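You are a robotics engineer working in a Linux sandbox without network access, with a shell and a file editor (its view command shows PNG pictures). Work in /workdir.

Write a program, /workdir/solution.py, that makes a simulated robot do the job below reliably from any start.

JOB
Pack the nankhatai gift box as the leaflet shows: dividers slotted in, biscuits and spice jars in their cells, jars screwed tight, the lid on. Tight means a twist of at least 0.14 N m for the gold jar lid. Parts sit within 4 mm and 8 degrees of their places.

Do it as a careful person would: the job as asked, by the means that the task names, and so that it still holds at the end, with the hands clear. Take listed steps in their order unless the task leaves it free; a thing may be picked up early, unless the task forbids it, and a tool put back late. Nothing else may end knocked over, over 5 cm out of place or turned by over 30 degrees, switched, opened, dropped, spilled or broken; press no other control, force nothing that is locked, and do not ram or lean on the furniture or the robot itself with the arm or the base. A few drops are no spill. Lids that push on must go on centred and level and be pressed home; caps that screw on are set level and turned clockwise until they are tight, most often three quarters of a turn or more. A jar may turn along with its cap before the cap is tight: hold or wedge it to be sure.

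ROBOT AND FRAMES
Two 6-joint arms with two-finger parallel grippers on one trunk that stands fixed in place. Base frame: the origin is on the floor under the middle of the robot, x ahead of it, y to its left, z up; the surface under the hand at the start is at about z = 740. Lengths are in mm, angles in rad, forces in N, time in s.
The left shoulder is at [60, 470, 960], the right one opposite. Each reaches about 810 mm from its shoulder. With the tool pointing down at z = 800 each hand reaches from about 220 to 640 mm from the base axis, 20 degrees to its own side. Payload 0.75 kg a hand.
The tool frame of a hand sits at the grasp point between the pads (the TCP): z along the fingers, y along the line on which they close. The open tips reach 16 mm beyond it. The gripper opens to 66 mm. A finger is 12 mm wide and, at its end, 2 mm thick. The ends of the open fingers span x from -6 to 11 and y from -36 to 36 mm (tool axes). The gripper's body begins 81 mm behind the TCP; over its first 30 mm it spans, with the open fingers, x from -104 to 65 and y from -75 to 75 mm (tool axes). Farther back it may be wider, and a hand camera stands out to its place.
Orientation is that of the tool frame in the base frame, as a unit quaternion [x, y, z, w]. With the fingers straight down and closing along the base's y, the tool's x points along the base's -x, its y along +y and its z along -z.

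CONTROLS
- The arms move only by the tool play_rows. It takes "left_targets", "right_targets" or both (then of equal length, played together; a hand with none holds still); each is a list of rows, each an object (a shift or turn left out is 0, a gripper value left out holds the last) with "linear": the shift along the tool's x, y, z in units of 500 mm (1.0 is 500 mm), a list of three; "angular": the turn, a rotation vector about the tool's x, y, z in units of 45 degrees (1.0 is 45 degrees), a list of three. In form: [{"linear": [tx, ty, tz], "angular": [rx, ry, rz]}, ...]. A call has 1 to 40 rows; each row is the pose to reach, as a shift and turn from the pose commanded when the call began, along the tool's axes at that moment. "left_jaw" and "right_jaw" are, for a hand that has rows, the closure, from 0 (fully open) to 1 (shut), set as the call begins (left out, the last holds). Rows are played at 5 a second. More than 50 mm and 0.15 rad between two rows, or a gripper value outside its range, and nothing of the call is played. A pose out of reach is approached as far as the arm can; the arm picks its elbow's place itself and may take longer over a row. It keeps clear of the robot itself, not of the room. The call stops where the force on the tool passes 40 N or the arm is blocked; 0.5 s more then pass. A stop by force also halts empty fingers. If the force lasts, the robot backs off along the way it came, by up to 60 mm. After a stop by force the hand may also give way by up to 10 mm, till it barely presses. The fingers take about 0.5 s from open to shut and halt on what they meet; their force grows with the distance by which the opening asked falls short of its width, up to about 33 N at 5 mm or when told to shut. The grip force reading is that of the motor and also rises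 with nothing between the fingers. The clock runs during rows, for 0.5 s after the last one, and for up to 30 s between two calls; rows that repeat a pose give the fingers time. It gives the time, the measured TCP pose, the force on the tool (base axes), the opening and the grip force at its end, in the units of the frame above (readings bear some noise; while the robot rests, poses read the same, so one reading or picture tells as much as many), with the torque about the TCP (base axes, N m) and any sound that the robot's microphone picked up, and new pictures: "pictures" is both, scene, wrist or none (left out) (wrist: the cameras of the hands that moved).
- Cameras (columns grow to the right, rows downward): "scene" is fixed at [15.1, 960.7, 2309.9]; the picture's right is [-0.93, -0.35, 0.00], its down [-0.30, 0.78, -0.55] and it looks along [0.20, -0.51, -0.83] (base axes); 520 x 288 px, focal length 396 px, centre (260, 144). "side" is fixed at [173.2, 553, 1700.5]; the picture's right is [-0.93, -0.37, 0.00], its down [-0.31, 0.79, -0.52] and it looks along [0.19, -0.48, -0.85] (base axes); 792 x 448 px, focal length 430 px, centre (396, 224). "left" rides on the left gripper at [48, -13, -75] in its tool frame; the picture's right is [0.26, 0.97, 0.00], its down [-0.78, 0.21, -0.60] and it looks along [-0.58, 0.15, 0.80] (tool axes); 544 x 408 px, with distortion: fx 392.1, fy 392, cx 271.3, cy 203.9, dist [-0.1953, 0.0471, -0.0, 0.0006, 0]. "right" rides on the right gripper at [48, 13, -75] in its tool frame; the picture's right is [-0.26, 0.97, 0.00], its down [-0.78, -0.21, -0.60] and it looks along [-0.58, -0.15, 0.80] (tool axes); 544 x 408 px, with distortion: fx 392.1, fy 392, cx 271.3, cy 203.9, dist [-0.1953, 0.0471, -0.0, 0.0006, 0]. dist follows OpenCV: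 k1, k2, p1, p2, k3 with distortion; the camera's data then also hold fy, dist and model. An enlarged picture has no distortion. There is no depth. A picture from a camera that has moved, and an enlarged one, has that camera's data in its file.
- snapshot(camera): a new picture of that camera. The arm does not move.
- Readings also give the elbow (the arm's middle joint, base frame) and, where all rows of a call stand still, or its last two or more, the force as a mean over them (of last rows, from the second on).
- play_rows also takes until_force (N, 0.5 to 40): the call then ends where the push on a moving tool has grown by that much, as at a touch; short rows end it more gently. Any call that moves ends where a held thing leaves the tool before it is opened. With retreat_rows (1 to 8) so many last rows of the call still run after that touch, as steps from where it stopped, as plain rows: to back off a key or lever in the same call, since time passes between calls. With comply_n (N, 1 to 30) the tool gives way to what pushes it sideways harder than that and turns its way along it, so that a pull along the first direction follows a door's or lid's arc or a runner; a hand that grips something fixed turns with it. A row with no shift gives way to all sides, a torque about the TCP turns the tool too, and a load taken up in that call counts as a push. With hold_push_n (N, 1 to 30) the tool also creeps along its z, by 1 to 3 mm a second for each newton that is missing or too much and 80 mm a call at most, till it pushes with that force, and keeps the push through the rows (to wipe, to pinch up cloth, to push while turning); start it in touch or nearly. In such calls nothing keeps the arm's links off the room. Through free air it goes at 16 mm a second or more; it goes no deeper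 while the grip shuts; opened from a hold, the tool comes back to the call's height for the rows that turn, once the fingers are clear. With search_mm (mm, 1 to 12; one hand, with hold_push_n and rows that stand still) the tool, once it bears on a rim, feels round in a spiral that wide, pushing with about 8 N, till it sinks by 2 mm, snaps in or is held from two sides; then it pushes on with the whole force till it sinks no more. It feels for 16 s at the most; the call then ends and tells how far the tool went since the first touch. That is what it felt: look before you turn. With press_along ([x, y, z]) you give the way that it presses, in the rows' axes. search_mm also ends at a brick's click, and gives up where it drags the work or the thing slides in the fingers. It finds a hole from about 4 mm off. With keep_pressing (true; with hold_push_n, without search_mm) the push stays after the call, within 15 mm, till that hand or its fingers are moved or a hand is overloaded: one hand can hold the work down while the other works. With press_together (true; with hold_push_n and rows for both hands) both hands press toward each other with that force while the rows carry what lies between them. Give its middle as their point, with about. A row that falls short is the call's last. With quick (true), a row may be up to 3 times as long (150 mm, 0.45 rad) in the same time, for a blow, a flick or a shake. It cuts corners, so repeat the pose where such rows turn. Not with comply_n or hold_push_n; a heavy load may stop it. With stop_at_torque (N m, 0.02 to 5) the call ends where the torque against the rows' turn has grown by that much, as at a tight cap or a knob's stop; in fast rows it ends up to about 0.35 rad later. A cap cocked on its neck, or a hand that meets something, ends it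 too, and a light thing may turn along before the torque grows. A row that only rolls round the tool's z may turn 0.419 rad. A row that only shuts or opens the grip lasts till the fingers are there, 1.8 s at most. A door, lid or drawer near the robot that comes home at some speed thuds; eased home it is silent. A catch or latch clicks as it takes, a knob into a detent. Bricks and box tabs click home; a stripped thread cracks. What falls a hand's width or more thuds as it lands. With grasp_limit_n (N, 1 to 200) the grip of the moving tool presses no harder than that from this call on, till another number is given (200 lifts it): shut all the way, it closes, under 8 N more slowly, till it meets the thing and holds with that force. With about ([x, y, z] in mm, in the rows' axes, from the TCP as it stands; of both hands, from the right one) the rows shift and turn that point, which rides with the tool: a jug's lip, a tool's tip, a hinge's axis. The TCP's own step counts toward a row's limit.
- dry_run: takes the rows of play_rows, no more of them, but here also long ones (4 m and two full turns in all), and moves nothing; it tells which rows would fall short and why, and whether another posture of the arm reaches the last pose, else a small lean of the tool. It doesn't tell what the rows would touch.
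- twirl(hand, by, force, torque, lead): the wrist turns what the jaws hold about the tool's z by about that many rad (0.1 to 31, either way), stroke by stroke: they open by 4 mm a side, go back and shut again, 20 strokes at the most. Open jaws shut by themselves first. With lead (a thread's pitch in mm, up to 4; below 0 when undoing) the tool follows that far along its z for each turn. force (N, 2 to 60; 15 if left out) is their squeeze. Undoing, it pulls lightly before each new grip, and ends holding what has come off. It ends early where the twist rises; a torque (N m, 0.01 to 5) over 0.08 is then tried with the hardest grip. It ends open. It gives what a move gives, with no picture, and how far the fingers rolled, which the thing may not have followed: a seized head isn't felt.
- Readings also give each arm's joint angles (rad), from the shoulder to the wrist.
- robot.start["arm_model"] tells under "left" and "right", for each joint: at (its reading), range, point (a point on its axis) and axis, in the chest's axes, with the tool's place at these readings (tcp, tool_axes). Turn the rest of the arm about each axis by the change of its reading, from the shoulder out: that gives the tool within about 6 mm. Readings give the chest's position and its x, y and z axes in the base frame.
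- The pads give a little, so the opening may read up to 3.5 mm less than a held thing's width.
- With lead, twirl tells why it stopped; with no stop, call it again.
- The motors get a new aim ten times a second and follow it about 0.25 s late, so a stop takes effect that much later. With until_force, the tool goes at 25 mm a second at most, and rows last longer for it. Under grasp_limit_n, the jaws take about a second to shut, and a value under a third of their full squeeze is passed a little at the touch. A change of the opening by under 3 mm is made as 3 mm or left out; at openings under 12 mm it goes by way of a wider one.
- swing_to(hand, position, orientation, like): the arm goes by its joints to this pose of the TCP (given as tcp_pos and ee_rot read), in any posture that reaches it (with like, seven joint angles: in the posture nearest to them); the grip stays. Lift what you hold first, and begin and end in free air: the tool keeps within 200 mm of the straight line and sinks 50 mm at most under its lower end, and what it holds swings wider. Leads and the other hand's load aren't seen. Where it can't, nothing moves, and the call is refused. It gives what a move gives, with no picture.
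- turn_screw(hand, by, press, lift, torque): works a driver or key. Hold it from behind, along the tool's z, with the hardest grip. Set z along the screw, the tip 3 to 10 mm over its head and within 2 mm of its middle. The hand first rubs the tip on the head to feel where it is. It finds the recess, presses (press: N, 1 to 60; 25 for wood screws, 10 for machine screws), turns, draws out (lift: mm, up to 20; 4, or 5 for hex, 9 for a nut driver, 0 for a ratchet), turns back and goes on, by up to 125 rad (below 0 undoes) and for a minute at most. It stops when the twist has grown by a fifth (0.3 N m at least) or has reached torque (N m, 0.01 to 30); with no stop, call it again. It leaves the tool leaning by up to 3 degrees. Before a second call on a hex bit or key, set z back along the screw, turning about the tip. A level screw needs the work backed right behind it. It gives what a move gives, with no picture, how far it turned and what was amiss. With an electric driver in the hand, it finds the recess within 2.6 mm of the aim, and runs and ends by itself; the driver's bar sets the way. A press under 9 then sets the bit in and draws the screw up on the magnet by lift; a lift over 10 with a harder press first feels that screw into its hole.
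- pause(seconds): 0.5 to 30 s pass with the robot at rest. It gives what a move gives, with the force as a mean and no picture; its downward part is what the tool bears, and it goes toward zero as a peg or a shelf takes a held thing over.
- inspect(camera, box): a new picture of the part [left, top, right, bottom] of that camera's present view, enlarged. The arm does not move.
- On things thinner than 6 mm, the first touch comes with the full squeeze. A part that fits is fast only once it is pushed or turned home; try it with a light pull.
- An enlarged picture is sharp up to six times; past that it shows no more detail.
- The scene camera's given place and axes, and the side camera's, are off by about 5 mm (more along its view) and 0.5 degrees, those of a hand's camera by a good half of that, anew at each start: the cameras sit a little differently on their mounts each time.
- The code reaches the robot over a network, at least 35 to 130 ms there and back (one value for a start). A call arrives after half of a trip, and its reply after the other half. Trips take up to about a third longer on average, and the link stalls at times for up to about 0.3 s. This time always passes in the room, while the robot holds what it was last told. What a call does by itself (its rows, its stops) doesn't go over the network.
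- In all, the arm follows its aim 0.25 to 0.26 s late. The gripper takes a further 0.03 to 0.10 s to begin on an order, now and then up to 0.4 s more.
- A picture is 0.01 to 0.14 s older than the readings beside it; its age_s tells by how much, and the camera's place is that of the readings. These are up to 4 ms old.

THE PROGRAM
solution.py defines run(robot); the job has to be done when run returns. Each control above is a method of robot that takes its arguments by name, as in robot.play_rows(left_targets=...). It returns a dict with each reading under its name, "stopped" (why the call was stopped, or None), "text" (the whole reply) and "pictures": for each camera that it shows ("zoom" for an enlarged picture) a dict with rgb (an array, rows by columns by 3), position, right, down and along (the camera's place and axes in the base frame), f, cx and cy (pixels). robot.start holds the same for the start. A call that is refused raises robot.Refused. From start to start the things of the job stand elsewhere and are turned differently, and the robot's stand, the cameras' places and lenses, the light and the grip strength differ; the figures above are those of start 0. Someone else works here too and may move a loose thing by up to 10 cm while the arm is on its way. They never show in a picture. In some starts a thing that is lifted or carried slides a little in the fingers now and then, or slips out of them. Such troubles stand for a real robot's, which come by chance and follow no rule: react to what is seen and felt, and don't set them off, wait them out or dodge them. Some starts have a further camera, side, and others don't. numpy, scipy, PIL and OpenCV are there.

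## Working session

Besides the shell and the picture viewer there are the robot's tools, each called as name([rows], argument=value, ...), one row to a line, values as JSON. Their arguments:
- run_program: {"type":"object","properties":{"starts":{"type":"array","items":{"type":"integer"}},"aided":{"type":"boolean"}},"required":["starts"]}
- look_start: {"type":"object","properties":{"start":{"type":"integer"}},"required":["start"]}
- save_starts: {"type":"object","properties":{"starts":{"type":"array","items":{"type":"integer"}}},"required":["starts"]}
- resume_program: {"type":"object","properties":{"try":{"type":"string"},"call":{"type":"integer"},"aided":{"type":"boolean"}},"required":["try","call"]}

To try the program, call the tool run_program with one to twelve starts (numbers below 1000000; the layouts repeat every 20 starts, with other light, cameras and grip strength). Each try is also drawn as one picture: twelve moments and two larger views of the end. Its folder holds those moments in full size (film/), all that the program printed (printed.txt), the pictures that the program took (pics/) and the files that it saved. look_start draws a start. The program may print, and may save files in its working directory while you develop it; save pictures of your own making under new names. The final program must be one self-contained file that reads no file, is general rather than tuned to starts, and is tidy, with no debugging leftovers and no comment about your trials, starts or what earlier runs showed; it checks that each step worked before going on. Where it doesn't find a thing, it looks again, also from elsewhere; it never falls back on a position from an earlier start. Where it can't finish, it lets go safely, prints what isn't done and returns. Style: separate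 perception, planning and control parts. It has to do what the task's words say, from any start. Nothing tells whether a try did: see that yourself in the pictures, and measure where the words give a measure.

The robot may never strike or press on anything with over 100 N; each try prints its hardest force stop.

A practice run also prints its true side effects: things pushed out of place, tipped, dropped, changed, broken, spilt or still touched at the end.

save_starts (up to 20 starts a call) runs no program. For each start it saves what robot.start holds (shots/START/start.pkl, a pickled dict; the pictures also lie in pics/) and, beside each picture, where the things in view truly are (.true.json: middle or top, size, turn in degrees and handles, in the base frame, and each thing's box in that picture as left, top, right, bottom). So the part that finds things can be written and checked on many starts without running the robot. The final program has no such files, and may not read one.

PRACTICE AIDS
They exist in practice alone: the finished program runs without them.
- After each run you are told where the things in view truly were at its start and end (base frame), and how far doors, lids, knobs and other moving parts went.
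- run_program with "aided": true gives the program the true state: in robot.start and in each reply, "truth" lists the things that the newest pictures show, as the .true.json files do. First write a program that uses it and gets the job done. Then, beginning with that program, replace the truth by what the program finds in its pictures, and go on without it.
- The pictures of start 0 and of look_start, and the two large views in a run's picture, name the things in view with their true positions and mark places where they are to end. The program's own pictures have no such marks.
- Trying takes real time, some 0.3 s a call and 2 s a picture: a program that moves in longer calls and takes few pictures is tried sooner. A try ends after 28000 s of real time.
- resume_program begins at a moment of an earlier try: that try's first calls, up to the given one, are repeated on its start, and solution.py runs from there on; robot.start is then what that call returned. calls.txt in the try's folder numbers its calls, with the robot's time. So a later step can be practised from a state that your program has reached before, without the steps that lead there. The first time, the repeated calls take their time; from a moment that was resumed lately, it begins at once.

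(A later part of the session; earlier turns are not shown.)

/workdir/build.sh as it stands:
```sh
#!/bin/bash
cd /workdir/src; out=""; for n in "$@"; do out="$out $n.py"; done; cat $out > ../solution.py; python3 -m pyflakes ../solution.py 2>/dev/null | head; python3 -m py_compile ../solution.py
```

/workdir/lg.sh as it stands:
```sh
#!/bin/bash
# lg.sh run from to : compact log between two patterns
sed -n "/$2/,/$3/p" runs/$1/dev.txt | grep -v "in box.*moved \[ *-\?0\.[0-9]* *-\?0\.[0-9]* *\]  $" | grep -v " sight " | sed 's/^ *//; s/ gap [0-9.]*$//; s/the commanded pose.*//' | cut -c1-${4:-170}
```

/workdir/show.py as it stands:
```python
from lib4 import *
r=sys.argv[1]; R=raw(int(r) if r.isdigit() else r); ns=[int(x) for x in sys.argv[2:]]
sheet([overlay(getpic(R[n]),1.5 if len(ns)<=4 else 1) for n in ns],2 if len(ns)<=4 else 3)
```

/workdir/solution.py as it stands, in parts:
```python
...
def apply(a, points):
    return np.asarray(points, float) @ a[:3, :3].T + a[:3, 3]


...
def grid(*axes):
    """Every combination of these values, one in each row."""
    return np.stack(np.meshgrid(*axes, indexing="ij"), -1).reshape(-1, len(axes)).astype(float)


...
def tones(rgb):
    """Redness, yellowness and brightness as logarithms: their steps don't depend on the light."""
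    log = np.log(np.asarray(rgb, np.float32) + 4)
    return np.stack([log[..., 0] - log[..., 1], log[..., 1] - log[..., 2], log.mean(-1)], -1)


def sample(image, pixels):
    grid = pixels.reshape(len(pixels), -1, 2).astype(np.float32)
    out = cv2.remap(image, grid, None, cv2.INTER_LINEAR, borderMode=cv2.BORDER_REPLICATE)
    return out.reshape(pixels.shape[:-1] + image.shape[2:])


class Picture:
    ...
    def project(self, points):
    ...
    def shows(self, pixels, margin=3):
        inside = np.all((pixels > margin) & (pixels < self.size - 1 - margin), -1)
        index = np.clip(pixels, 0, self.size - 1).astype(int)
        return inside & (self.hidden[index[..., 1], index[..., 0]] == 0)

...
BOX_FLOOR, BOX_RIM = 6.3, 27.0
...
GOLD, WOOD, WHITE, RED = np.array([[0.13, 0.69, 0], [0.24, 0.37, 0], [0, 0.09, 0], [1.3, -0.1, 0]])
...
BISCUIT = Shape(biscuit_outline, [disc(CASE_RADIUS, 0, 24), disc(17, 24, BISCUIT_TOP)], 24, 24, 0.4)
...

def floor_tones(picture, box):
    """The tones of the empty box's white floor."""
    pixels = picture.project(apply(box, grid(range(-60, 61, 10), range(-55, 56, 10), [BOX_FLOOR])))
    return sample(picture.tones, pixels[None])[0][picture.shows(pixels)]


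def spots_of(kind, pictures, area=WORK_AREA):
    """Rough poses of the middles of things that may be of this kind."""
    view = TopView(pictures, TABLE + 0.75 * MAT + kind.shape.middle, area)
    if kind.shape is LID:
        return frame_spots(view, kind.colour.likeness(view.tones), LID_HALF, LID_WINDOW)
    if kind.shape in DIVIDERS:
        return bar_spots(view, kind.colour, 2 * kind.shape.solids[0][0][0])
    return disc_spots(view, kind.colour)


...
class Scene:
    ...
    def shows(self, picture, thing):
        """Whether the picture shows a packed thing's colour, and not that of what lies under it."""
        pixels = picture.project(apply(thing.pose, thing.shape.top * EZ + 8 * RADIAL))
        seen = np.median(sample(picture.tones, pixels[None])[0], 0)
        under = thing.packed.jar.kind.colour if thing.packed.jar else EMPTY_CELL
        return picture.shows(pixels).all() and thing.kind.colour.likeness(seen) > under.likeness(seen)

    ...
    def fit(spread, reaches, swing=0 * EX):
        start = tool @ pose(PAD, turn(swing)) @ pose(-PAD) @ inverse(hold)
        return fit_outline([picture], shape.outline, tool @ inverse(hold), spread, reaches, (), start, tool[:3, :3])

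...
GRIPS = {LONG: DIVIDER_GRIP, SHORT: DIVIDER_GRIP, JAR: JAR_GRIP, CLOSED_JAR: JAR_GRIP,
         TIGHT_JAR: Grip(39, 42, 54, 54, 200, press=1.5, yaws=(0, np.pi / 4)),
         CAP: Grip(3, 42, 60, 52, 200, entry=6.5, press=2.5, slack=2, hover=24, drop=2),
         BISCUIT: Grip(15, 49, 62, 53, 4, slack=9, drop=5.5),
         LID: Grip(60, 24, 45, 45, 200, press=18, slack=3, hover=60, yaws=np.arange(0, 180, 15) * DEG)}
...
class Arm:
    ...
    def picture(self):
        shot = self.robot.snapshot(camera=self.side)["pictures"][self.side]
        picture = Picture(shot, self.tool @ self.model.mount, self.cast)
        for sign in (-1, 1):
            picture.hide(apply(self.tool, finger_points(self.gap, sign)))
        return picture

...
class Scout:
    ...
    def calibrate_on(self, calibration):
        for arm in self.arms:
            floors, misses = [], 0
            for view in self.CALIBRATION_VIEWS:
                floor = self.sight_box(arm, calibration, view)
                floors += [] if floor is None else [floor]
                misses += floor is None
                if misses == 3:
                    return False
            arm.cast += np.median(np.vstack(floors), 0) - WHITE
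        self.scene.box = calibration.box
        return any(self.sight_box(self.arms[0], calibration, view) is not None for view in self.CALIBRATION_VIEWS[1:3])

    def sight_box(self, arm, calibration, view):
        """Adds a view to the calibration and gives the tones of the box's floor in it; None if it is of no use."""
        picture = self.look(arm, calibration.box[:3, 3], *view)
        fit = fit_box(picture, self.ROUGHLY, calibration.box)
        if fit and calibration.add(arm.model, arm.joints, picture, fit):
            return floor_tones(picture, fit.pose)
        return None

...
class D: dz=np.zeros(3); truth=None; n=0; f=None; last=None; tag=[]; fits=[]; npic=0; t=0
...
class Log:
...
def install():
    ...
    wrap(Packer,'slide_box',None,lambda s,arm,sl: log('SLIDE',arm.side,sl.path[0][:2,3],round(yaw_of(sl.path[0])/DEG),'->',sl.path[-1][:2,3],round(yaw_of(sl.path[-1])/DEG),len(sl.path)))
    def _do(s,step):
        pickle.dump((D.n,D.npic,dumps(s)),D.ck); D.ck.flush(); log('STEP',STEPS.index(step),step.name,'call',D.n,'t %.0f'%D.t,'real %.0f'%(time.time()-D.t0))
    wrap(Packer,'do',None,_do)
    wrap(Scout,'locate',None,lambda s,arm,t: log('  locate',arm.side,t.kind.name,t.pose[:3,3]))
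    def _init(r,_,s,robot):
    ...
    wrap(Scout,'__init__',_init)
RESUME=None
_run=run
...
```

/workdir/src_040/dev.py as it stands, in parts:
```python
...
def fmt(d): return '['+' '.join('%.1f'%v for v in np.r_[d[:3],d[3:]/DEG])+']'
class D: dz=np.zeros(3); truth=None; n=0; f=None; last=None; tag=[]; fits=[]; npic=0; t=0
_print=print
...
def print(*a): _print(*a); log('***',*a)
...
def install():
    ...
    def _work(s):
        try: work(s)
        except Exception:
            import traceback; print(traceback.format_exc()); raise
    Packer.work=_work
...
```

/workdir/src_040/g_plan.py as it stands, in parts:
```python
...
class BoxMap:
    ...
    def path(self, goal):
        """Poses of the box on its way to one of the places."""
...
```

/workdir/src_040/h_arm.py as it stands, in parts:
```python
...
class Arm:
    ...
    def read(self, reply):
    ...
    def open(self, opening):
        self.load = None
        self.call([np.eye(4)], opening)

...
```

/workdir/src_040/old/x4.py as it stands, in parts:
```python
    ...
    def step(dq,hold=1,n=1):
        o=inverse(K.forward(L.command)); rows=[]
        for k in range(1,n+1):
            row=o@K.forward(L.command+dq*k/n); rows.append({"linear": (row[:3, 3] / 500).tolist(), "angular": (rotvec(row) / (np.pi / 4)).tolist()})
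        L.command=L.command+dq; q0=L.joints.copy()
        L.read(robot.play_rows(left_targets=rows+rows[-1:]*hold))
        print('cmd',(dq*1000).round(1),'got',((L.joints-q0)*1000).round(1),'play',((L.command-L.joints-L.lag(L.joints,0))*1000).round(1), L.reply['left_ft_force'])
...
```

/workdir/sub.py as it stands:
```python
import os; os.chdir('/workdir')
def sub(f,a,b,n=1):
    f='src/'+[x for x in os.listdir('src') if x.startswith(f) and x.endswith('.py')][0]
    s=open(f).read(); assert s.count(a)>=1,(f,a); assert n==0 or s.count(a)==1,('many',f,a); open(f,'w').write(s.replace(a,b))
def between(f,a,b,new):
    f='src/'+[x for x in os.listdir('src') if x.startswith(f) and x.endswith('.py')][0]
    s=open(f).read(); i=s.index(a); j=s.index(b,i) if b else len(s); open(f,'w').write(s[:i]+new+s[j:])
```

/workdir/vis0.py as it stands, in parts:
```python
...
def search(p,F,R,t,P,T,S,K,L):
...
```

```bash
cd /workdir; ./lg.sh 040_start163 "call 545" "call 669" 200; python3 show.py 040_start163 122 123 124 125 126 130 131 132 135
```

```text
STEP 17 rose biscuit in its place call 545 t 1030 real 2116
locate right rose biscuit [ 392.6 -342.7  747.4]
p119 resting 88/96 [-1.2 -0.0 1.4 -0.0 -0.0 -0.0] z 748.8
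p120 refit rose biscuit 49/70 [0.0 0.2 0.5 -0.0 -0.3 -0.0] 
move c550 [0.0 0.3 -1.2 0.0 -0.1 -0.1] e2.15 tilt 6
move c551 [0.7 0.1 0.6 -0.1 -0.3 0.1] e2.15 tilt 6
shut c552 47.5 [-0.2 -0.2 -0.8 -0.0 0.1 -0.0]
move c553 [-1.2 0.4 -2.3 0.1 0.5 -0.0] e2.14 tilt 6
!! 554 stopped in row 18 (right hand): the held thing left the tool; 
*** Trouble: stopped in row 18 (right hand): the held thing left the tool; 
p121 box 356/537 w0.58 [0.4 -0.1 0.2 0.2 0.1 0.1] 
p121 in box saffron jar 53/65 [-1.1 0.1 -0.0 -0.0 0.0 0.1] moved [ 0.3 -1.5]  
p121 in box cardamom biscuit 39/76 [-0.8 0.7 0.0 0.0 0.0 0.3] moved [-1.  -0.4]  
p121 in box pistachio jar 68/84 [-2.5 1.3 -0.0 0.0 -0.0 0.4] moved [-0.6  1.3]  OFF
p122 box 362/446 w0.76 [0.1 0.0 -0.0 -0.0 0.4 -0.0] 
p122 in box cocoa biscuit 30/60 [1.9 -3.3 -0.0 0.0 0.0 0.1] moved [-2.1 -1.1]  OFF
p123 box 221/251 w0.82 [0.1 -0.1 0.2 0.0 0.1 -0.1] 
p123 in box cocoa biscuit 50/96 [2.1 -3.2 -0.0 -0.0 0.0 0.1] moved [ 0.1 -0.3]  OFF
p124 box 258/339 w0.68 [-0.1 0.6 0.7 0.1 0.0 0.0] 
p124 in box cocoa biscuit 38/75 [2.4 -3.2 -0.0 -0.0 0.0 0.1] moved [-0.  -0.2]  OFF
*** The cocoa biscuit isn't in its place.
STEP 18 cocoa biscuit in its place call 568 t 1071 real 2169
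locate right cocoa biscuit [282.2 -57.1 746.3]
p125 resting 75/96 [0.3 -0.3 -0.2 -0.0 0.0 0.0] z 746.1
p126 box 143/183 w0.65 [-0.5 -0.4 1.0 -0.0 0.2 0.1] 
p126 refit cocoa biscuit 71/96 [-0.0 0.6 0.7 -0.1 0.1 -0.0] 
move c574 [1.5 -1.4 -0.1 -0.2 0.2 -0.2] e1.29 tilt 12
move c575 [-0.8 1.0 0.5 -0.1 0.2 0.0] e1.29 tilt 12
shut c576 41.0 [-0.8 0.2 -2.0 0.1 -0.2 -0.0]
move c577 [-0.9 0.1 -0.5 0.2 -0.2 0.0] e1.29 tilt 12
move c580 [-0.6 -0.6 -4.1 0.0 0.0 -0.0] e1.29 tilt 12
p127 box 342/494 w0.61 [-0.3 0.2 0.3 -0.0 0.2 -0.4] 
p127 in box saffron jar 57/98 [-2.4 -0.5 -0.0 -0.0 0.0 1.5] moved [-0.5  1.3]  
p127 in box pistachio jar 58/83 [-2.6 2.0 -0.0 0.0 -0.0 0.6] moved [1.1 0.3]  OFF
p128 box 321/377 w0.78 [0.4 -0.0 0.4 0.2 0.3 0.1] 
p128 in box pistachio jar 41/71 [-2.5 1.8 -0.0 0.0 -0.0 0.1] moved [-0.3 -0.2]  OFF
p129 box 309/437 w0.68 [0.1 0.4 -0.0 0.2 0.3 0.0] 
p129 in box pistachio jar 52/67 [-1.9 0.7 -0.0 0.0 -0.0 1.0] moved [-1.  -0.5]  
p130 box 317/417 w0.71 [-0.4 -0.6 0.5 -0.0 0.3 -0.2] 
p130 in box cocoa biscuit 61/96 [-0.9 -1.8 -0.0 0.0 -0.0 0.0] moved [-1.7  0.9]  
STEP 17 rose biscuit in its place call 588 t 1106 real 2222
locate right rose biscuit [284.9  11.5 749.4]
p131 resting 31/96 [-4.5 -1.0 10.9 5.2 -13.1 -0.1] z 761.0
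p132 resting 27/68 [0.5 -7.2 14.1 -14.9 -5.7 1.1] z 764.4
*** Trouble: the rose biscuit is no longer where it was.
p133 box 351/550 w0.55 [-0.5 0.2 0.4 0.2 0.1 0.1] 
p133 in box saffron jar 53/65 [-1.2 0.1 -0.0 -0.0 0.0 0.2] moved [ 0.6 -1.2]  
p133 in box cardamom biscuit 35/78 [-0.4 0.8 0.0 0.0 0.0 0.3] moved [-0.7 -1.1]  
p133 in box cocoa biscuit 24/64 [0.3 -1.9 -0.0 0.0 -0.0 0.0] moved [-0.2 -1.2] BAD 
p134 stock [] missing ['rose biscuit']
p135 stock [('rose b', 290, 10, 741, 26)] missing []
STEP 16 cardamom biscuit in its place call 603 t 1130 real 2261
locate right cardamom biscuit [ 325.9 -310.1  749.5]
p136 resting 93/96 [-0.2 -1.9 -0.7 0.0 -0.0 0.0] z 748.7
p137 refit cardamom biscuit 45/71 [0.3 0.1 0.6 0.1 -0.2 0.0] 
move c609 [0.2 -0.1 -0.2 0.1 -0.0 -0.1] e2.32 tilt 6
move c610 [1.2 -0.3 -0.4 -0.0 -0.2 0.2] e2.33 tilt 6
shut c611 48.0 [-1.7 -0.7 -0.7 -0.1 0.4 -0.1]
move c612 [-1.4 0.8 -0.1 0.1 0.5 0.4] e2.32 tilt 6
p138 held 28/56 28/52 28/52 28/52 [-0.2 -0.2 -0.2 -0.0 -0.0 0.0] 
p138 box 118/127 w0.89 [0.3 -0.5 1.1 -0.1 0.1 -0.0] 
move c615 [-0.0 -0.3 -0.4 0.3 0.1 0.1] e0.89 tilt 6
move c616 [1.3 0.2 -0.5 -0.0 -0.3 -0.0] e0.88 tilt 6
move c617 [1.3 0.1 0.6 0.1 -0.3 -0.1] e0.89 tilt 6
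move c618 [0.4 -1.9 -2.2 -0.3 -0.2 -0.0] e0.90 tilt 6
move c619 [-0.0 0.3 0.0 0.1 0.1 0.1] e0.89 tilt 6
lower 5.5 [-0.1 0.3 5.5 0.1 0.1 0.1]
p139 box 338/497 w0.60 [0.5 0.5 0.4 0.0 0.2 -0.1] 
p139 in box saffron jar 56/97 [-2.3 -0.6 -0.0 -0.0 0.0 1.6] moved [-0.7  1. ]  
p139 in box cardamom biscuit 50/92 [-1.4 1.6 0.0 0.0 0.0 0.3] moved [0.8 1.1]  
p139 in box pistachio jar 57/83 [-2.6 1.9 -0.0 0.0 -0.0 0.9] moved [0.6 0.2]  OFF
p140 box 314/372 w0.83 [-0.2 -0.2 0.2 0.1 0.3 0.2] 
p140 in box pistachio jar 40/71 [-2.3 1.8 -0.1 0.0 -0.0 1.3] moved [-0.1 -0.2]  OFF
p141 box 310/431 w0.70 [0.2 0.2 -0.0 0.2 0.4 -0.1] 
p142 box 209/276 w0.68 [-0.0 0.2 -0.1 0.3 0.2 0.0] 
STEP 17 rose biscuit in its place call 630 t 1172 real 2319
locate left rose biscuit [290.7   9.9 740.6]
p143 resting 19/96 [-7.2 1.6 8.6 -0.0 -0.0 0.3] z 746.8
p144 resting 31/76 [-6.4 -2.2 2.4 -9.8 -0.3 0.0] z 740.9
p145 box 239/307 w0.75 [0.2 -0.2 -0.8 0.3 0.0 -0.0] 
p145 refit rose biscuit 23/91 [-2.6 -0.6 2.0 0.6 -4.4 0.8] BAD
locate left rose biscuit [294.9   5.5 740.9]
p146 resting 26/86 [-8.4 -3.9 6.1 9.2 7.0 -2.5] z 747.1
p147 resting 32/72 [-5.0 -2.4 13.6 -7.9 27.5 -1.0] z 757.1
p148 box 251/304 w0.77 [-0.1 0.1 -0.4 0.2 0.1 0.1] 
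p148 refit rose biscuit 8/51 [-0.6 2.1 -0.0 6.0 -0.4 -3.5] BAD
locate left rose biscuit [278.6   4.1 757.1]
p149 resting 23/77 [-3.1 -1.1 -5.2 8.2 17.9 -2.6] z 750.3
p150 resting 31/71 [-1.9 -1.4 1.0 1.9 20.0 1.1] z 756.6
p151 box 253/301 w0.78 [0.3 -0.2 -0.3 0.1 -0.0 -0.1] 
p151 refit rose biscuit 16/50 [-0.5 -0.7 1.9 2.5 -6.1 -1.1] BAD
locate left rose biscuit [279.9   6.4 756.6]
p152 resting 33/96 [-3.2 -2.9 0.2 12.7 7.7 -1.3] z 756.1
p153 resting 24/70 [0.1 1.7 -1.2 -8.4 15.8 -0.1] z 755.0
*** Trouble: the rose biscuit is no longer where it was.
p154 box 329/523 w0.57 [-0.3 0.2 0.1 0.2 0.1 0.1] 
p154 in box saffron jar 49/65 [-1.2 -0.0 -0.0 -0.0 0.0 0.7] moved [ 0.5 -1.1]  
p154 in box cardamom biscuit 42/81 [-0.4 1.1 0.0 0.0 0.0 0.3] moved [-0.5 -1. ]  
p154 in box clove jar 68/97 [-2.2 1.6 0.0 -0.0 -0.0 1.0] moved [0.6 0.1]  OFF
p155 box 208/278 w0.71 [-0.1 0.2 -0.4 0.0 0.2 -0.2] 
p155 in box cocoa biscuit 25/48 [-0.8 -2.8 -0.0 0.0 -0.0 0.0] moved [-1.3 -0.1]  OFF
p156 box 219/271 w0.73 [-0.2 -0.3 0.2 0.1 0.1 0.1] 
p157 stock [] missing ['rose biscuit']
p158 stock [] missing ['rose biscuit']
p159 stock [] missing ['rose biscuit']
STEP 17 rose biscuit in its place call 669 t 1237 real 2422
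```

View /workdir/v/o.png

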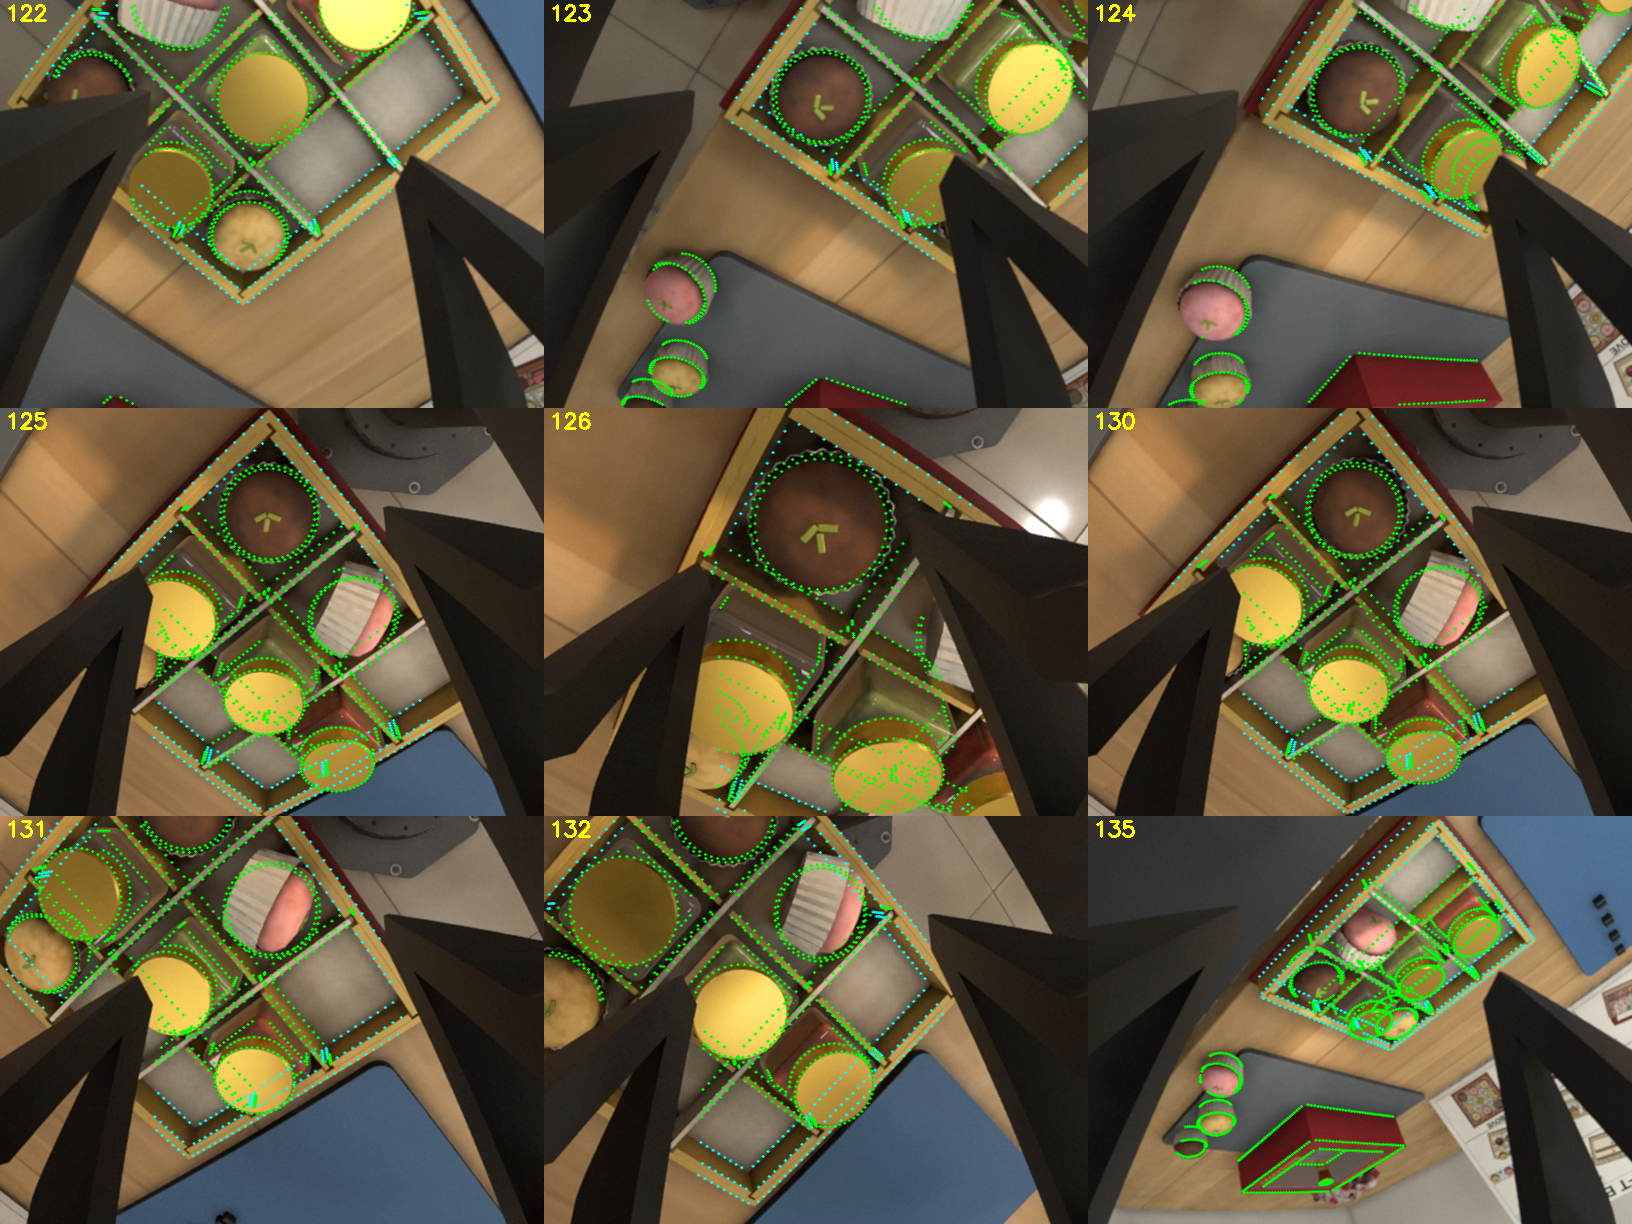

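```bash
cd /workdir; cat > t71.py <<'E'
import glob,re,os,sys
for d in sorted(glob.glob('runs/0[3-9]*')):
    f=d+'/dev.txt'
    if not os.path.exists(f) or os.path.basename(d)<(sys.argv[1] if len(sys.argv)>1 else '031'): continue
    L=open(f).read().split('\n'); step='STEP ? ? ?'; out=[]; i0=0
    steps=sum(l.startswith('STEP') for l in L)
    for i,l in enumerate(L):
        if l.startswith('STEP'): step=l; i0=i
        if '!!' in l and 'held thing left' in l:
            ctx=[x.split()[0] for x in L[i0:i] if x.strip() and not x.strip().startswith('p')]
            k=ctx[::-1].index('shut') if 'shut' in ctx else -1
            out.append('%s@r%s a%d c%s'%(' '.join(step.split()[2:4]),re.search(r'row (\d+)',l).group(1),k,l.split()[1]))
        if 'slipped out' in l: out.append('SLIPPED '+' '.join(step.split()[2:4]))
    print(os.path.basename(d),steps,out)
E
python3 t71.py
```

```text
031_start80 22 ['rose biscuit@r7 a1 c533']
031_start82 16 []
031_start83 12 []
031_start85 10 []
031_start86 23 ['clove jar@r4 a0 c473']
032_start82 0 ['? ?@r3 a4 c388']
033_start82 0 []
034_start82 0 []
035_start103 14 ['clove jar@r1 a0 c448', 'clove jar@r5 a0 c485', 'pistachio jar@r1 a2 c537']
035_start104 6 []
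035_start107 14 ['saffron jar@r5 a0 c443']
035_start110 24 []
035_start111 23 []
035_start115 19 []
035_start116 16 ['SLIPPED pistachio jar']
035_start118 21 []
036_start107 0 []
037_start107 0 ['? ?@r4 a8 c369']
038_start121 10 []
038_start123 23 ['pistachio jar@r5 a1 c206']
038_start124 20 []
038_start127 22 []
038_start135 8 []
038_start136 21 []
038_start137 11 []
038_start138 23 []
039_start141 22 []
039_start147 25 ['cocoa biscuit@r6 a1 c540']
039_start150 21 []
039_start151 0 []
039_start155 25 ['cocoa biscuit@r5 a0 c610']
039_start156 23 []
039_start157 21 []
039_start158 22 ['rose biscuit@r5 a0 c505']
040_start160 23 []
040_start162 22 []
040_start163 28 ['rose biscuit@r18 a1 c554', 'rose biscuit@r5 a1 c681', 'rose biscuit@r5 a1 c711', 'rose biscuit@r2 a3 c714', 'rose biscuit@r3 a-1 c715']
040_start165 24 []
040_start166 20 []
040_start168 24 []
040_start169 13 ['short divider@r7 a1 c162']
040_start171 22 []
040_start172 24 []
040_start173 27 ['rose biscuit@r5 a0 c597', 'cardamom biscuit@r5 a0 c727']
040_start174 22 []
040_start179 23 []
```

```bash
cd /workdir; for x in "038_start123 206" "039_start147 540" "039_start155 610" "039_start158 505" "040_start173 597" "040_start173 727" "031_start80 533" "031_start86 473"; do set -- $x; echo "== $1"; n=$(grep -n "!! $2 " runs/$1/dev.txt | cut -d: -f1); sed -n "$((n-8)),$((n+0))p" runs/$1/dev.txt | sed 's/^ *//; s/the commanded pose.*//' | cut -c1-150; done
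```

```text
== 038_start123
STEP 5 pistachio jar in its place call 197 t 388 real 729
locate left pistachio jar [414.6 168.5 749.8]
p62 resting 84/92 [-4.7 1.3 0.4 0.0 -0.1 1.5] z 750.2
p63 refit pistachio jar 76/84 [-1.1 -0.3 -0.3 -0.1 0.9 -0.5] 
move c202 [-1.9 1.0 -0.1 0.1 0.1 0.1] e1.58 tilt 1 gap 66.0
move c203 [1.6 -0.7 1.2 -0.2 -0.1 -0.1] e1.58 tilt 1 gap 66.0
shut c204 45.1 [-0.3 0.3 -1.2 -0.0 0.0 0.1]
move c205 [-1.7 2.6 -4.2 0.3 0.8 0.1] e1.58 tilt 1 gap 45.1
!! 206 stopped in row 5 (left hand): the held thing left the tool; 
== 039_start147
p112 in box clove jar 46/65 [-1.8 0.4 0.0 0.0 -0.0 -0.2] moved [ 0.9 -0.7]  
locate right cocoa biscuit [ 326.5 -241.2  747.8]
p113 resting 80/96 [-0.2 -0.7 -0.0 -0.0 0.0 0.0] z 747.8
p114 refit cocoa biscuit 33/48 [0.3 -0.1 0.2 -0.0 0.1 0.0] 
move c536 [-0.4 -0.9 -0.0 0.0 -0.1 0.1] e2.34 tilt 18 gap 61.9
move c537 [-0.9 -1.4 0.8 -0.2 0.2 -0.3] e2.34 tilt 18 gap 61.9
shut c538 47.8 [0.1 1.4 -0.1 0.2 -0.3 0.1]
move c539 [-2.3 -1.3 -3.0 -0.4 0.3 0.2] e2.34 tilt 18 gap 47.8
!! 540 stopped in row 6 (right hand): the held thing left the tool; 
== 039_start155
p127 in box clove jar 58/65 [0.2 2.1 0.0 0.0 -0.0 -0.3] moved [-0.2 -0.2]  
STEP 13 cocoa biscuit in its place call 601 t 1004 real 1842
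locate right cocoa biscuit [ 451.  -113.2  746.8]
p128 resting 75/96 [-0.0 -0.2 0.7 -0.0 0.0 0.0] z 747.4
p129 refit cocoa biscuit 47/74 [0.5 0.4 -0.4 -0.1 -0.2 -0.0] 
move c607 [2.4 -2.0 3.2 0.3 -0.4 -0.2] e1.33 tilt 6 gap 63.0
move c608 [-1.7 1.8 1.5 0.1 -0.0 -0.2] e1.34 tilt 6 gap 63.0
shut c609 47.4 [-0.8 -0.5 -2.6 -0.3 0.2 -0.0]
!! 610 stopped in row 5 (right hand): the held thing left the tool; 
== 039_start158
p104 in box cocoa biscuit 73/96 [-1.5 -0.1 -0.0 -0.0 -0.0 0.1] moved [ 0.2 -0.3]  
p104 in box clove jar 54/72 [-1.2 -0.2 0.0 -0.0 -0.0 0.0] moved [0.6 0.3]  
locate right rose biscuit [ 384.8 -138.6  744.1]
p105 resting 96/96 [0.4 0.8 3.2 -1.3 -8.6 1.3] z 746.3
p106 refit rose biscuit 83/96 [0.7 0.4 0.4 -0.5 -2.9 -0.0] 
move c502 [-0.5 -0.8 -2.1 0.2 0.4 -0.2] e1.51 tilt 12 gap 63.1
move c503 [-1.2 -0.2 1.2 -0.0 -0.2 0.1] e1.50 tilt 12 gap 63.1
shut c504 47.9 [1.5 0.4 -1.1 -0.1 -0.1 0.0]
!! 505 stopped in row 5 (right hand): the held thing left the tool; 
== 040_start173
p124 in box clove jar 75/97 [2.3 0.7 0.0 -0.0 -0.0 -0.8] moved [-0.4 -0.3]  
STEP 17 rose biscuit in its place call 588 t 1035 real 2180
locate right rose biscuit [ 382.4 -373.   740. ]
p125 resting 88/96 [0.3 -0.0 1.5 -0.0 -0.0 -0.0] z 741.5
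p126 refit rose biscuit 49/70 [0.0 -0.2 -0.2 -0.0 -0.1 -0.0] 
move c594 [0.3 -0.7 0.7 -0.0 -0.2 0.0] e2.23 tilt 6 gap 62.9
move c595 [-1.7 -0.4 -1.3 -0.0 0.1 -0.3] e2.24 tilt 6 gap 62.9
shut c596 48.1 [0.1 0.4 -0.2 -0.1 -0.1 -0.1]
!! 597 stopped in row 5 (right hand): the held thing left the tool; 
== 040_start173
p154 in box clove jar 48/71 [2.2 0.6 -0.0 0.0 -0.0 0.1] moved [ 0.1 -0.2]  
STEP 16 cardamom biscuit in its place call 719 t 1240 real 2494
locate right cardamom biscuit [ 387.1 -183.2  749. ]
p155 resting 90/96 [-0.1 -1.3 -0.4 0.0 -0.0 0.0] z 748.6
p156 refit cardamom biscuit 85/96 [0.3 -0.1 0.5 -0.0 0.0 0.0] 
move c724 [-0.0 0.7 -0.2 0.1 -0.2 -0.1] e1.47 tilt 18 gap 62.2
move c725 [-1.2 -0.7 -1.4 -0.1 0.4 -0.1] e1.47 tilt 18 gap 62.2
shut c726 47.4 [0.0 -1.0 -1.4 0.0 0.2 0.1]
!! 727 stopped in row 5 (right hand): the held thing left the tool; 
== 031_start80
p114 in box cocoa biscuit 44/78 [0.9 -1.2 0.6 -0.0 -0.0 -0.2] moved [-0.4  1.1]  
locate right rose biscuit [ 389.5 -335.2  749.4]
p115 resting 86/96 [0.3 -0.3 -0.6 -0.0 -0.0 0.0] z 748.5
p116 refit rose biscuit 54/92 [0.2 0.4 0.6 -0.1 -0.2 -0.0] 
move c529 [0.5 -1.7 -0.1 -0.0 -0.1 0.1] e1.99 tilt 6 gap 63.0
move c530 [-2.0 0.8 -2.0 0.0 0.7 -0.1] e1.99 tilt 6 gap 63.0
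shut c531 47.5 [0.8 0.4 -0.6 0.2 -0.3 -0.0]
move c532 [1.0 0.1 -0.1 -0.1 -0.1 -0.0] e1.98 tilt 6 gap 47.5
!! 533 stopped in row 7 (right hand): the held thing left the tool; 
== 031_start86
p98 in box saffron jar 64/78 [-1.5 0.3 0.2 0.0 0.0 -5.7] moved [ 0.1 -0.1]  
p98 in box pistachio jar 57/81 [2.1 0.8 -0.0 0.0 0.0 -1.8] moved [-2.3  0.1]  
p98 in box clove jar 68/98 [-3.0 -4.6 0.0 0.0 -0.0 -1.1] moved [-0.3 -0.1]  
STEP 12 clove jar screwed tight call 461 t 766 real 1095
p99 refit jar lid 43/54 [0.8 0.6 4.2 -0.3 0.1 0.0] 
move c465 [2.5 -0.2 1.1 0.1 -0.1 -0.5] e0.82 tilt 0 gap 53.9
shut c466 40.3 [0.4 0.4 -0.2 0.3 0.0 -0.2]
press 10 [0.4 0.1 -1.6 -0.3 0.0 0.2] [-5.6, -6.0, 17.7]
!! 473 stopped in row 4 (right hand): the held thing left the tool; 
```

```bash
cd /workdir; cat > t72.py <<'E'
import glob,re,os,sys,collections
import numpy as np
cnt=collections.Counter()
for d in sorted(glob.glob('runs/0[3-9]*')):
    f=d+'/dev.txt'
    if not os.path.exists(f) or os.path.basename(d)<(sys.argv[1] if len(sys.argv)>1 else '035'): continue
    L=open(f).read().split('\n'); step='STEP ? ? ?'; out=[]
    for i,l in enumerate(L):
        if l.startswith('STEP'): step=l
        if ' held ' in l and '[' in l and '!!' not in l and '***' not in l:
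            v=np.array(l[l.index('[')+1:l.index(']')].split(),float); k=' '.join(step.split()[2:4]); cnt[k]+=1
            if abs(v[:3]).max()>2 or abs(v[3:]).max()>2.5 or 'BAD' in l: out.append(k+' '+l.split()[0]+' '+l[l.index('['):])
    if out: print(os.path.basename(d),*out,sep='\n    ')
print(cnt)
E
python3 t72.py
```

```text
035_start103
    lid on p89 [-0.1 -0.0 0.4 -0.1 -5.1 0.0] 
035_start107
    pistachio jar p69 [3.8 0.4 4.2 0.2 6.0 0.1] 
    lid on p75 [2.7 -0.3 -2.9 -0.1 -11.2 -0.0] 
    lid on p81 [-0.3 -0.1 0.6 -0.1 -6.7 -0.0] 
    lid on p87 [0.3 -0.0 -0.9 -0.1 -8.2 -0.0] 
035_start110
    saffron jar p63 [2.6 0.0 3.1 -0.2 3.5 0.2] 
    pistachio jar p131 [0.0 0.0 0.0 0.0 0.0 0.0] BAD
    pistachio jar p132 [0.0 0.0 0.0 0.0 0.0 0.0] BAD
    pistachio jar p133 [0.0 0.0 0.0 0.0 0.0 0.0] BAD
    box lid p161 [5.6 0.1 -0.2 -0.0 4.5 -0.1] 
    box lid p164 [3.1 0.8 -0.5 -0.7 2.4 -0.0] 
    box lid p170 [2.7 -0.2 -4.1 -0.0 2.2 0.1] 
035_start111
    short divider p56 [0.0 0.0 0.0 0.0 0.0 0.0] BAD
035_start115
    pistachio jar p70 [-2.6 0.1 0.0 -0.1 -3.6 -0.1] 
    lid on p90 [-0.1 -0.2 -0.2 -0.1 -7.4 -0.0] 
035_start116
    short divider p58 [0.0 0.0 0.0 0.0 0.0 0.0] BAD
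    pistachio jar p70 [0.8 1.1 2.5 0.4 -2.5 0.1] 
035_start118
    pistachio jar p74 [2.9 -0.1 4.8 -0.1 4.4 0.0] 
    lid on p80 [0.4 0.0 -0.4 -0.1 -4.1 0.0] 
    lid on p91 [-0.1 -0.5 0.6 -0.1 -4.7 -0.0] 
    cardamom biscuit p119 [-1.7 -0.4 3.2 -0.2 -4.4 -0.0] 
    box lid p138 [0.5 0.1 -4.5 0.9 -2.3 0.8] 
    box lid p140 [-2.7 0.8 3.1 0.1 -0.9 0.8] 
038_start123
    saffron jar p75 [-1.5 -0.1 4.3 0.1 -0.3 -0.0] 
    lid on p85 [-0.1 -0.0 -0.2 0.1 -5.4 -0.0] 
    lid on p100 [1.5 -0.2 -3.2 -0.0 -0.0 -0.0] 
    cardamom biscuit p122 [-4.4 -0.4 -1.8 -0.1 -8.0 -0.0] 
    rose biscuit p133 [-2.8 1.4 -0.2 0.4 -8.6 0.0] 
    cocoa biscuit p140 [-3.1 -0.2 1.0 -0.0 -6.6 0.0] 
038_start124
    rose biscuit p124 [-3.1 1.0 4.3 0.2 -5.9 0.0] 
    rose biscuit p125 [-2.4 0.4 -0.4 0.2 -4.5 0.0] 
    rose biscuit p126 [-0.3 -0.0 -3.8 0.1 -3.7 0.0] 
038_start127
    lid on p86 [1.1 -0.4 -2.9 -0.1 -10.9 -0.0] 
    rose biscuit p114 [-2.7 -0.1 -1.3 -0.0 -5.4 -0.0] 
    rose biscuit p115 [0.1 -0.0 3.0 -0.0 0.8 -0.0] 
    cocoa biscuit p119 [-3.5 -0.2 1.5 -0.0 -6.1 0.0] 
    cocoa biscuit p128 [-2.2 -0.3 0.1 0.0 -5.9 -0.0] 
    cocoa biscuit p129 [-2.5 0.2 -3.4 0.1 -6.8 0.0] 
    rose biscuit p141 [-2.9 -0.3 -0.2 -0.0 -7.5 0.0] 
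    rose biscuit p142 [-1.1 -0.2 0.8 -0.0 -2.7 -0.0] 
038_start136
    lid on p88 [-0.2 -0.3 -0.4 -0.1 -5.9 -0.0] 
    cocoa biscuit p125 [-3.8 -0.2 0.6 -0.0 -8.2 -0.0] 
038_start137
    short divider p73 [0.0 0.0 0.0 0.0 0.0 0.0] BAD
    short divider p77 [0.0 0.0 0.0 0.0 0.0 0.0] BAD
    lid on p94 [1.0 0.6 -2.3 0.0 -1.7 0.0] 
038_start138
    rose biscuit p109 [-3.3 1.4 -0.2 0.3 -9.3 0.0] 
    rose biscuit p110 [-1.9 0.2 -0.5 0.1 -4.7 0.0] 
    cocoa biscuit p123 [-2.7 0.2 -1.7 0.1 -7.4 0.0] 
039_start141
    clove jar p83 [1.9 0.1 3.0 -0.2 4.0 0.3] 
    cocoa biscuit p133 [-2.7 -0.2 1.5 -0.0 -6.5 0.0] 
    cocoa biscuit p134 [0.0 0.0 0.0 0.0 0.0 0.0] BAD
039_start147
    clove jar p64 [-2.1 0.0 2.0 0.3 -3.4 -0.4] 
    rose biscuit p106 [-3.8 0.3 0.5 0.1 -5.4 -0.0] 
    rose biscuit p125 [-3.0 -0.2 0.1 -0.0 -7.6 0.0] 
    cocoa biscuit p134 [-3.6 -0.2 -2.4 -0.0 -9.4 0.0] 
    cardamom biscuit p158 [-2.7 -0.3 0.1 -0.1 -7.4 -0.0] 
    box lid p175 [6.3 -3.0 -3.5 2.3 4.7 -1.0] 
039_start150
    short divider p58 [0.0 0.0 0.0 0.0 0.0 0.0] BAD
    short divider p63 [0.0 0.0 0.0 0.0 0.0 0.0] BAD
    cocoa biscuit p103 [-2.3 0.2 -5.3 0.0 -9.3 0.0] 
    cocoa biscuit p104 [-2.1 -0.2 6.5 -0.0 -0.1 -0.0] 
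039_start155
    saffron jar p68 [-0.1 -0.1 4.1 0.0 -0.1 -0.1] 
    lid on p82 [1.9 0.1 -2.3 -0.4 -1.4 0.1] 
    cocoa biscuit p118 [-1.5 -0.2 0.5 -0.0 -4.7 0.0] 
    cocoa biscuit p138 [-1.7 0.7 -0.7 0.2 -4.6 -0.0] 
039_start156
    short divider p55 [0.0 0.0 0.0 0.0 0.0 0.0] BAD
    short divider p59 [0.0 0.0 0.0 0.0 0.0 0.0] BAD
    cardamom biscuit p96 [0.0 0.0 0.0 0.0 0.0 0.0] BAD
    rose biscuit p133 [-2.5 1.0 2.0 0.3 -8.5 0.0] 
    cocoa biscuit p143 [-1.0 0.1 0.8 0.0 -3.6 0.0] 
039_start157
    short divider p56 [0.0 0.0 0.0 0.0 0.0 0.0] BAD
    short divider p60 [0.0 0.0 0.0 0.0 0.0 0.0] BAD
    cocoa biscuit p124 [-2.9 -0.4 0.4 -0.1 -5.6 0.0] 
039_start158
    short divider p55 [0.0 0.0 0.0 0.0 0.0 0.0] BAD
    lid on p77 [0.1 0.3 -0.6 0.1 -4.2 -0.0] 
    lid on p88 [0.5 -0.3 -0.4 -0.1 -4.6 -0.0] 
    cocoa biscuit p99 [-3.2 -0.3 1.6 0.0 -6.9 0.0] 
    rose biscuit p138 [-2.5 0.2 -0.3 0.1 -4.6 -0.0] 
040_start160
    lid on p99 [-0.9 -0.2 -0.2 0.2 -4.7 -0.0] 
    lid on p105 [-0.1 -0.2 -1.0 0.2 -3.2 -0.0] 
    clove jar p118 [-4.6 0.3 0.6 -0.2 -7.0 0.3] 
    clove jar p119 [3.3 0.2 -1.4 -0.0 4.6 -0.3] 
040_start162
    short divider p55 [0.0 0.0 0.0 0.0 0.0 0.0] BAD
    short divider p59 [0.0 0.0 0.0 0.0 0.0 0.0] BAD
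    cocoa biscuit p121 [-3.3 0.0 1.4 0.0 -6.0 0.0] 
    cocoa biscuit p122 [0.0 0.0 0.0 0.0 0.0 0.0] BAD
    cocoa biscuit p127 [0.0 0.0 0.0 0.0 0.0 0.0] BAD
040_start163
    lid on p82 [-0.3 -0.1 -0.0 0.1 -4.7 -0.0] 
    rose biscuit p162 [0.0 0.0 0.0 0.0 0.0 0.0] BAD
    rose biscuit p167 [-3.1 1.1 2.8 0.2 -4.0 0.0] 
    rose biscuit p168 [0.4 0.6 -3.1 0.2 -2.0 0.0] 
040_start165
    lid on p82 [-1.6 0.0 -0.2 -0.1 -7.5 -0.0] 
    lid on p88 [0.6 0.4 -2.1 0.1 -0.6 0.0] 
    lid on p93 [-0.4 -0.1 1.1 -0.1 -6.5 -0.0] 
040_start166
    lid on p78 [-1.5 -0.4 -0.3 -0.1 -6.7 -0.0] 
040_start168
    lid on p74 [-0.1 -0.7 0.4 -0.1 -4.2 -0.0] 
040_start171
    short divider p56 [0.0 0.0 0.0 0.0 0.0 0.0] BAD
    clove jar p69 [2.8 -0.1 -0.3 0.1 2.3 0.0] 
    rose biscuit p102 [-3.2 -0.7 -0.5 -0.1 -8.2 -0.0] 
    cocoa biscuit p119 [-3.9 -0.5 1.4 -0.1 -7.6 0.0] 
    cocoa biscuit p133 [0.0 0.0 0.0 0.0 0.0 0.0] BAD
040_start172
    saffron jar p70 [-2.2 -0.3 1.4 0.3 -2.5 0.0] 
    lid on p85 [-0.5 0.1 0.3 -0.2 4.3 -0.0] 
040_start173
    lid on p83 [3.1 0.2 0.4 -0.4 19.9 0.1] 
    lid on p89 [0.4 0.1 -0.4 -0.0 -5.3 0.0] 
    rose biscuit p120 [-1.1 0.0 -0.0 -0.1 -4.5 0.0] 
040_start174
    pistachio jar p73 [-0.4 -0.1 3.2 0.3 1.3 -0.0] 
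    cocoa biscuit p125 [-3.1 -0.3 1.9 -0.1 -6.9 -0.0] 
040_start179
    lid on p87 [-0.2 0.1 -2.3 0.1 -2.1 -0.0] 
    rose biscuit p102 [-2.4 -0.4 0.3 -0.1 -6.4 0.0] 
    cardamom biscuit p113 [0.0 0.0 0.0 0.0 0.0 0.0] BAD
    rose biscuit p119 [5.1 -0.3 0.1 -0.1 -1.6 -0.0] 
    cardamom biscuit p128 [-3.1 -0.4 0.2 -0.0 -7.9 0.0] 
    cocoa biscuit p138 [0.0 0.0 0.0 0.0 0.0 0.0] BAD
Counter({'lid on': 121, 'long divider': 87, 'short divider': 87, 'cocoa biscuit': 80, 'rose biscuit': 70, 'cardamom biscuit': 56, 'pistachio jar': 45, 'clove jar': 44, 'saffron jar': 39, 'box lid': 36})
```

```bash
cd /workdir; cat > e.py <<'E'
from sub import *
between('d_','def floor_tones','def spots_of','''def floor_colours(picture, box):
    """The colours of the empty box's white floor."""
    pixels = picture.project(apply(box, grid(range(-60, 61, 10), range(-55, 56, 10), [BOX_FLOOR])))
    return sample(picture.rgb, pixels[None])[0][picture.shows(pixels)]


def cast_of(whites):
    """A camera's colour cast and brightness, from those of these colours of a white thing that aren't overexposed."""
    peaks = whites.max(1)
    return np.median(tones(whites[peaks <= max(245, np.percentile(peaks, 1))]), 0) - WHITE


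''')
sub('i_','arm.cast += np.median(np.vstack(floors), 0) - WHITE','arm.cast = cast_of(np.vstack(floors)).astype(np.float32)')
sub('i_','gives the tones of the box','gives the colours of the box')
sub('i_','return floor_tones(picture, fit.pose)','return floor_colours(picture, fit.pose)')
sub('dev','''    def _do(s,step):
''','''    def _do(s,step):
        D.steps=getattr(D,'steps',0)+1
        if D.steps>LIMIT: raise RuntimeError('limit')
''')
sub('dev','RESUME=None','LIMIT=999\nRESUME=None')
E
python3 e.py
cat > b.sh <<'E'
#!/bin/bash
# ./b.sh [run call [limit [extra.py]]]: development build;  ./b.sh final
cd /workdir
if [ "$1" = final ]; then ./build.sh a_geom b_vision c_parts d_find e_calib f_scene g_plan h_arm i_job; exit; fi
./build.sh a_geom b_vision c_parts d_find e_calib f_scene g_plan h_arm i_job dev
[ -n "$1" ] && sed -i "s/^RESUME=None/RESUME=('$1',$2)/" solution.py
[ -n "$3" ] && sed -i "s/^LIMIT=999/LIMIT=$3/" solution.py
[ -n "$4" ] && cat $4 >> solution.py
exit 0
E
./b.sh 040_start173 588 1; tail -12 solution.py
```

```text
            s.__dict__.update(loads(b,robot).__dict__); s.explore=lambda:None; del s.__dict__['explore']; Scout.explore=lambda s:None
    wrap(Scout,'__init__',_init)
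LIMIT=1
RESUME=('040_start173',588)
_run=run
def run(robot):
    D.f=open('pics.pkl','wb'); D.ck=open('ck.pkl','wb'); D.tf=open('truth.pkl','wb'); D.log=open('dev.txt','w'); D.t0=time.time(); install()
    if RESUME:
        st=pickle.load(open('/workdir/shots/0/start.pkl','rb')); robot.start.setdefault('arm_model',st['arm_model']); robot.start['pictures']=st['pictures']
    try: _run(Log(robot))
    finally: pickle.dump(D.ff,open('ff.pkl','wb'))
    log('END calls',D.n,'pics',D.npic,'t %.0f'%D.t,'real %.0f'%(time.time()-D.t0))
```

resume_program(try="040_start173", call=588, aided=true)

```text
start 173: the program ran to its end; ended at 1068 s after 18 calls; force stops 0; side effects: none; picture: runs/041_start173/film.png
truly, at the start (base frame, mm): gift box middle [465.0, 86.0, 753.0], turned -90.0 degrees; long divider middle [480.0, 350.0, 758.0], turned -90.0 degrees; long divider middle [520.0, 350.0, 758.0], turned -90.0 degrees; short divider middle [560.0, 350.0, 758.0], turned -90.0 degrees; short divider middle [600.0, 350.0, 758.0], turned -90.0 degrees; square saffron jar middle [428.0, 346.0, 770.0], turned -72.0 degrees; square pistachio jar middle [292.0, 331.0, 770.0], turned 178.0 degrees; square clove jar middle [410.0, 430.0, 770.0], turned -90.0 degrees; cardamom biscuit case middle [385.0, -183.0, 764.0], turned -94.0 degrees; rose biscuit case middle [321.0, -97.0, 764.0], turned -94.0 degrees; cocoa biscuit case middle [301.0, -278.0, 764.0], turned 15.0 degrees; cocoa biscuit case middle [391.0, -101.0, 764.0], turned -94.0 degrees; rose biscuit case middle [382.0, -373.0, 756.0], turned 16.0 degrees; cardamom biscuit case middle [294.0, -181.0, 764.0], turned 1.0 degrees; gift box lid middle [530.0, -192.0, 786.0], turned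 -94.0 degrees; gold jar lid middle [299.0, 407.0, 754.0], turned -78.0 degrees
truly, at the end (base frame, mm): gift box middle [332.0, 71.0, 753.0], turned -88.0 degrees; long divider middle [361.0, 72.0, 756.0], turned -88.0 degrees; long divider middle [303.0, 71.0, 756.0], turned -88.0 degrees; short divider middle [331.0, 103.0, 756.0], turned 2.0 degrees; short divider middle [333.0, 40.0, 756.0], turned 2.0 degrees; square saffron jar middle [330.0, 134.0, 768.0], turned -88.0 degrees; square pistachio jar middle [332.0, 71.0, 768.0], turned -177.0 degrees; square clove jar middle [335.0, 7.0, 768.0], turned -90.0 degrees; cardamom biscuit case middle [385.0, -183.0, 764.0], turned -94.0 degrees; rose biscuit case middle [390.0, 74.0, 762.0], turned -2.0 degrees; cocoa biscuit case middle [275.0, 6.0, 762.0], turned 17.0 degrees; cocoa biscuit case middle [391.0, -101.0, 764.0], turned -94.0 degrees; rose biscuit case middle [382.0, -375.0, 756.0], turned 16.0 degrees; cardamom biscuit case middle [294.0, -181.0, 764.0], turned 1.0 degrees; gift box lid middle [530.0, -192.0, 786.0], turned -94.0 degrees; gold jar lid middle [335.0, 7.0, 787.0], turned -147.0 degrees
Trouble: stopped in row 5 (right hand): the held thing left the tool; the commanded pose is now the measured one.
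Traceback (most recent call last):
  File "solution.py", line 2259, in _work
    try: work(s)
         ~~~~^^^
  File "solution.py", line 1906, in work
    self.do(easiest_step(self.models, self.scene))
    ~~~~~~~^^^^^^^^^^^^^^^^^^^^^^^^^^^^^^^^^^^^^^^
  File "solution.py", line 2240, in w
    b=before(*a,**k) if before else None
      ~~~~~~^^^^^^^^
  File "solution.py", line 2296, in _do
    if D.steps>LIMIT: raise RuntimeError('limit')
                      ^^^^^^^^^^^^^^^^^^^^^^^^^^^
RuntimeError: limit

Giving up: limit.
Not done: cocoa biscuit in its place; cardamom biscuit in its place; cardamom biscuit in its place; rose biscuit in its place; box lid in its place.
```

```bash
cd /workdir; cat > xa.py <<'E'
GRIPS[BISCUIT].tips=9; GRIPS[BISCUIT].drop=11.5; GRIPS[BISCUIT].slack=15
E
./b.sh 040_start173 588 1 xa.py; sed -i 's/import traceback; print(traceback.format_exc()); raise/import traceback; D.steps>LIMIT or print(traceback.format_exc()); raise/' src/dev.py solution.py; sed -i 's/^class D: /class D: steps=0; /' src/dev.py solution.py
```

```text
(no output)
```

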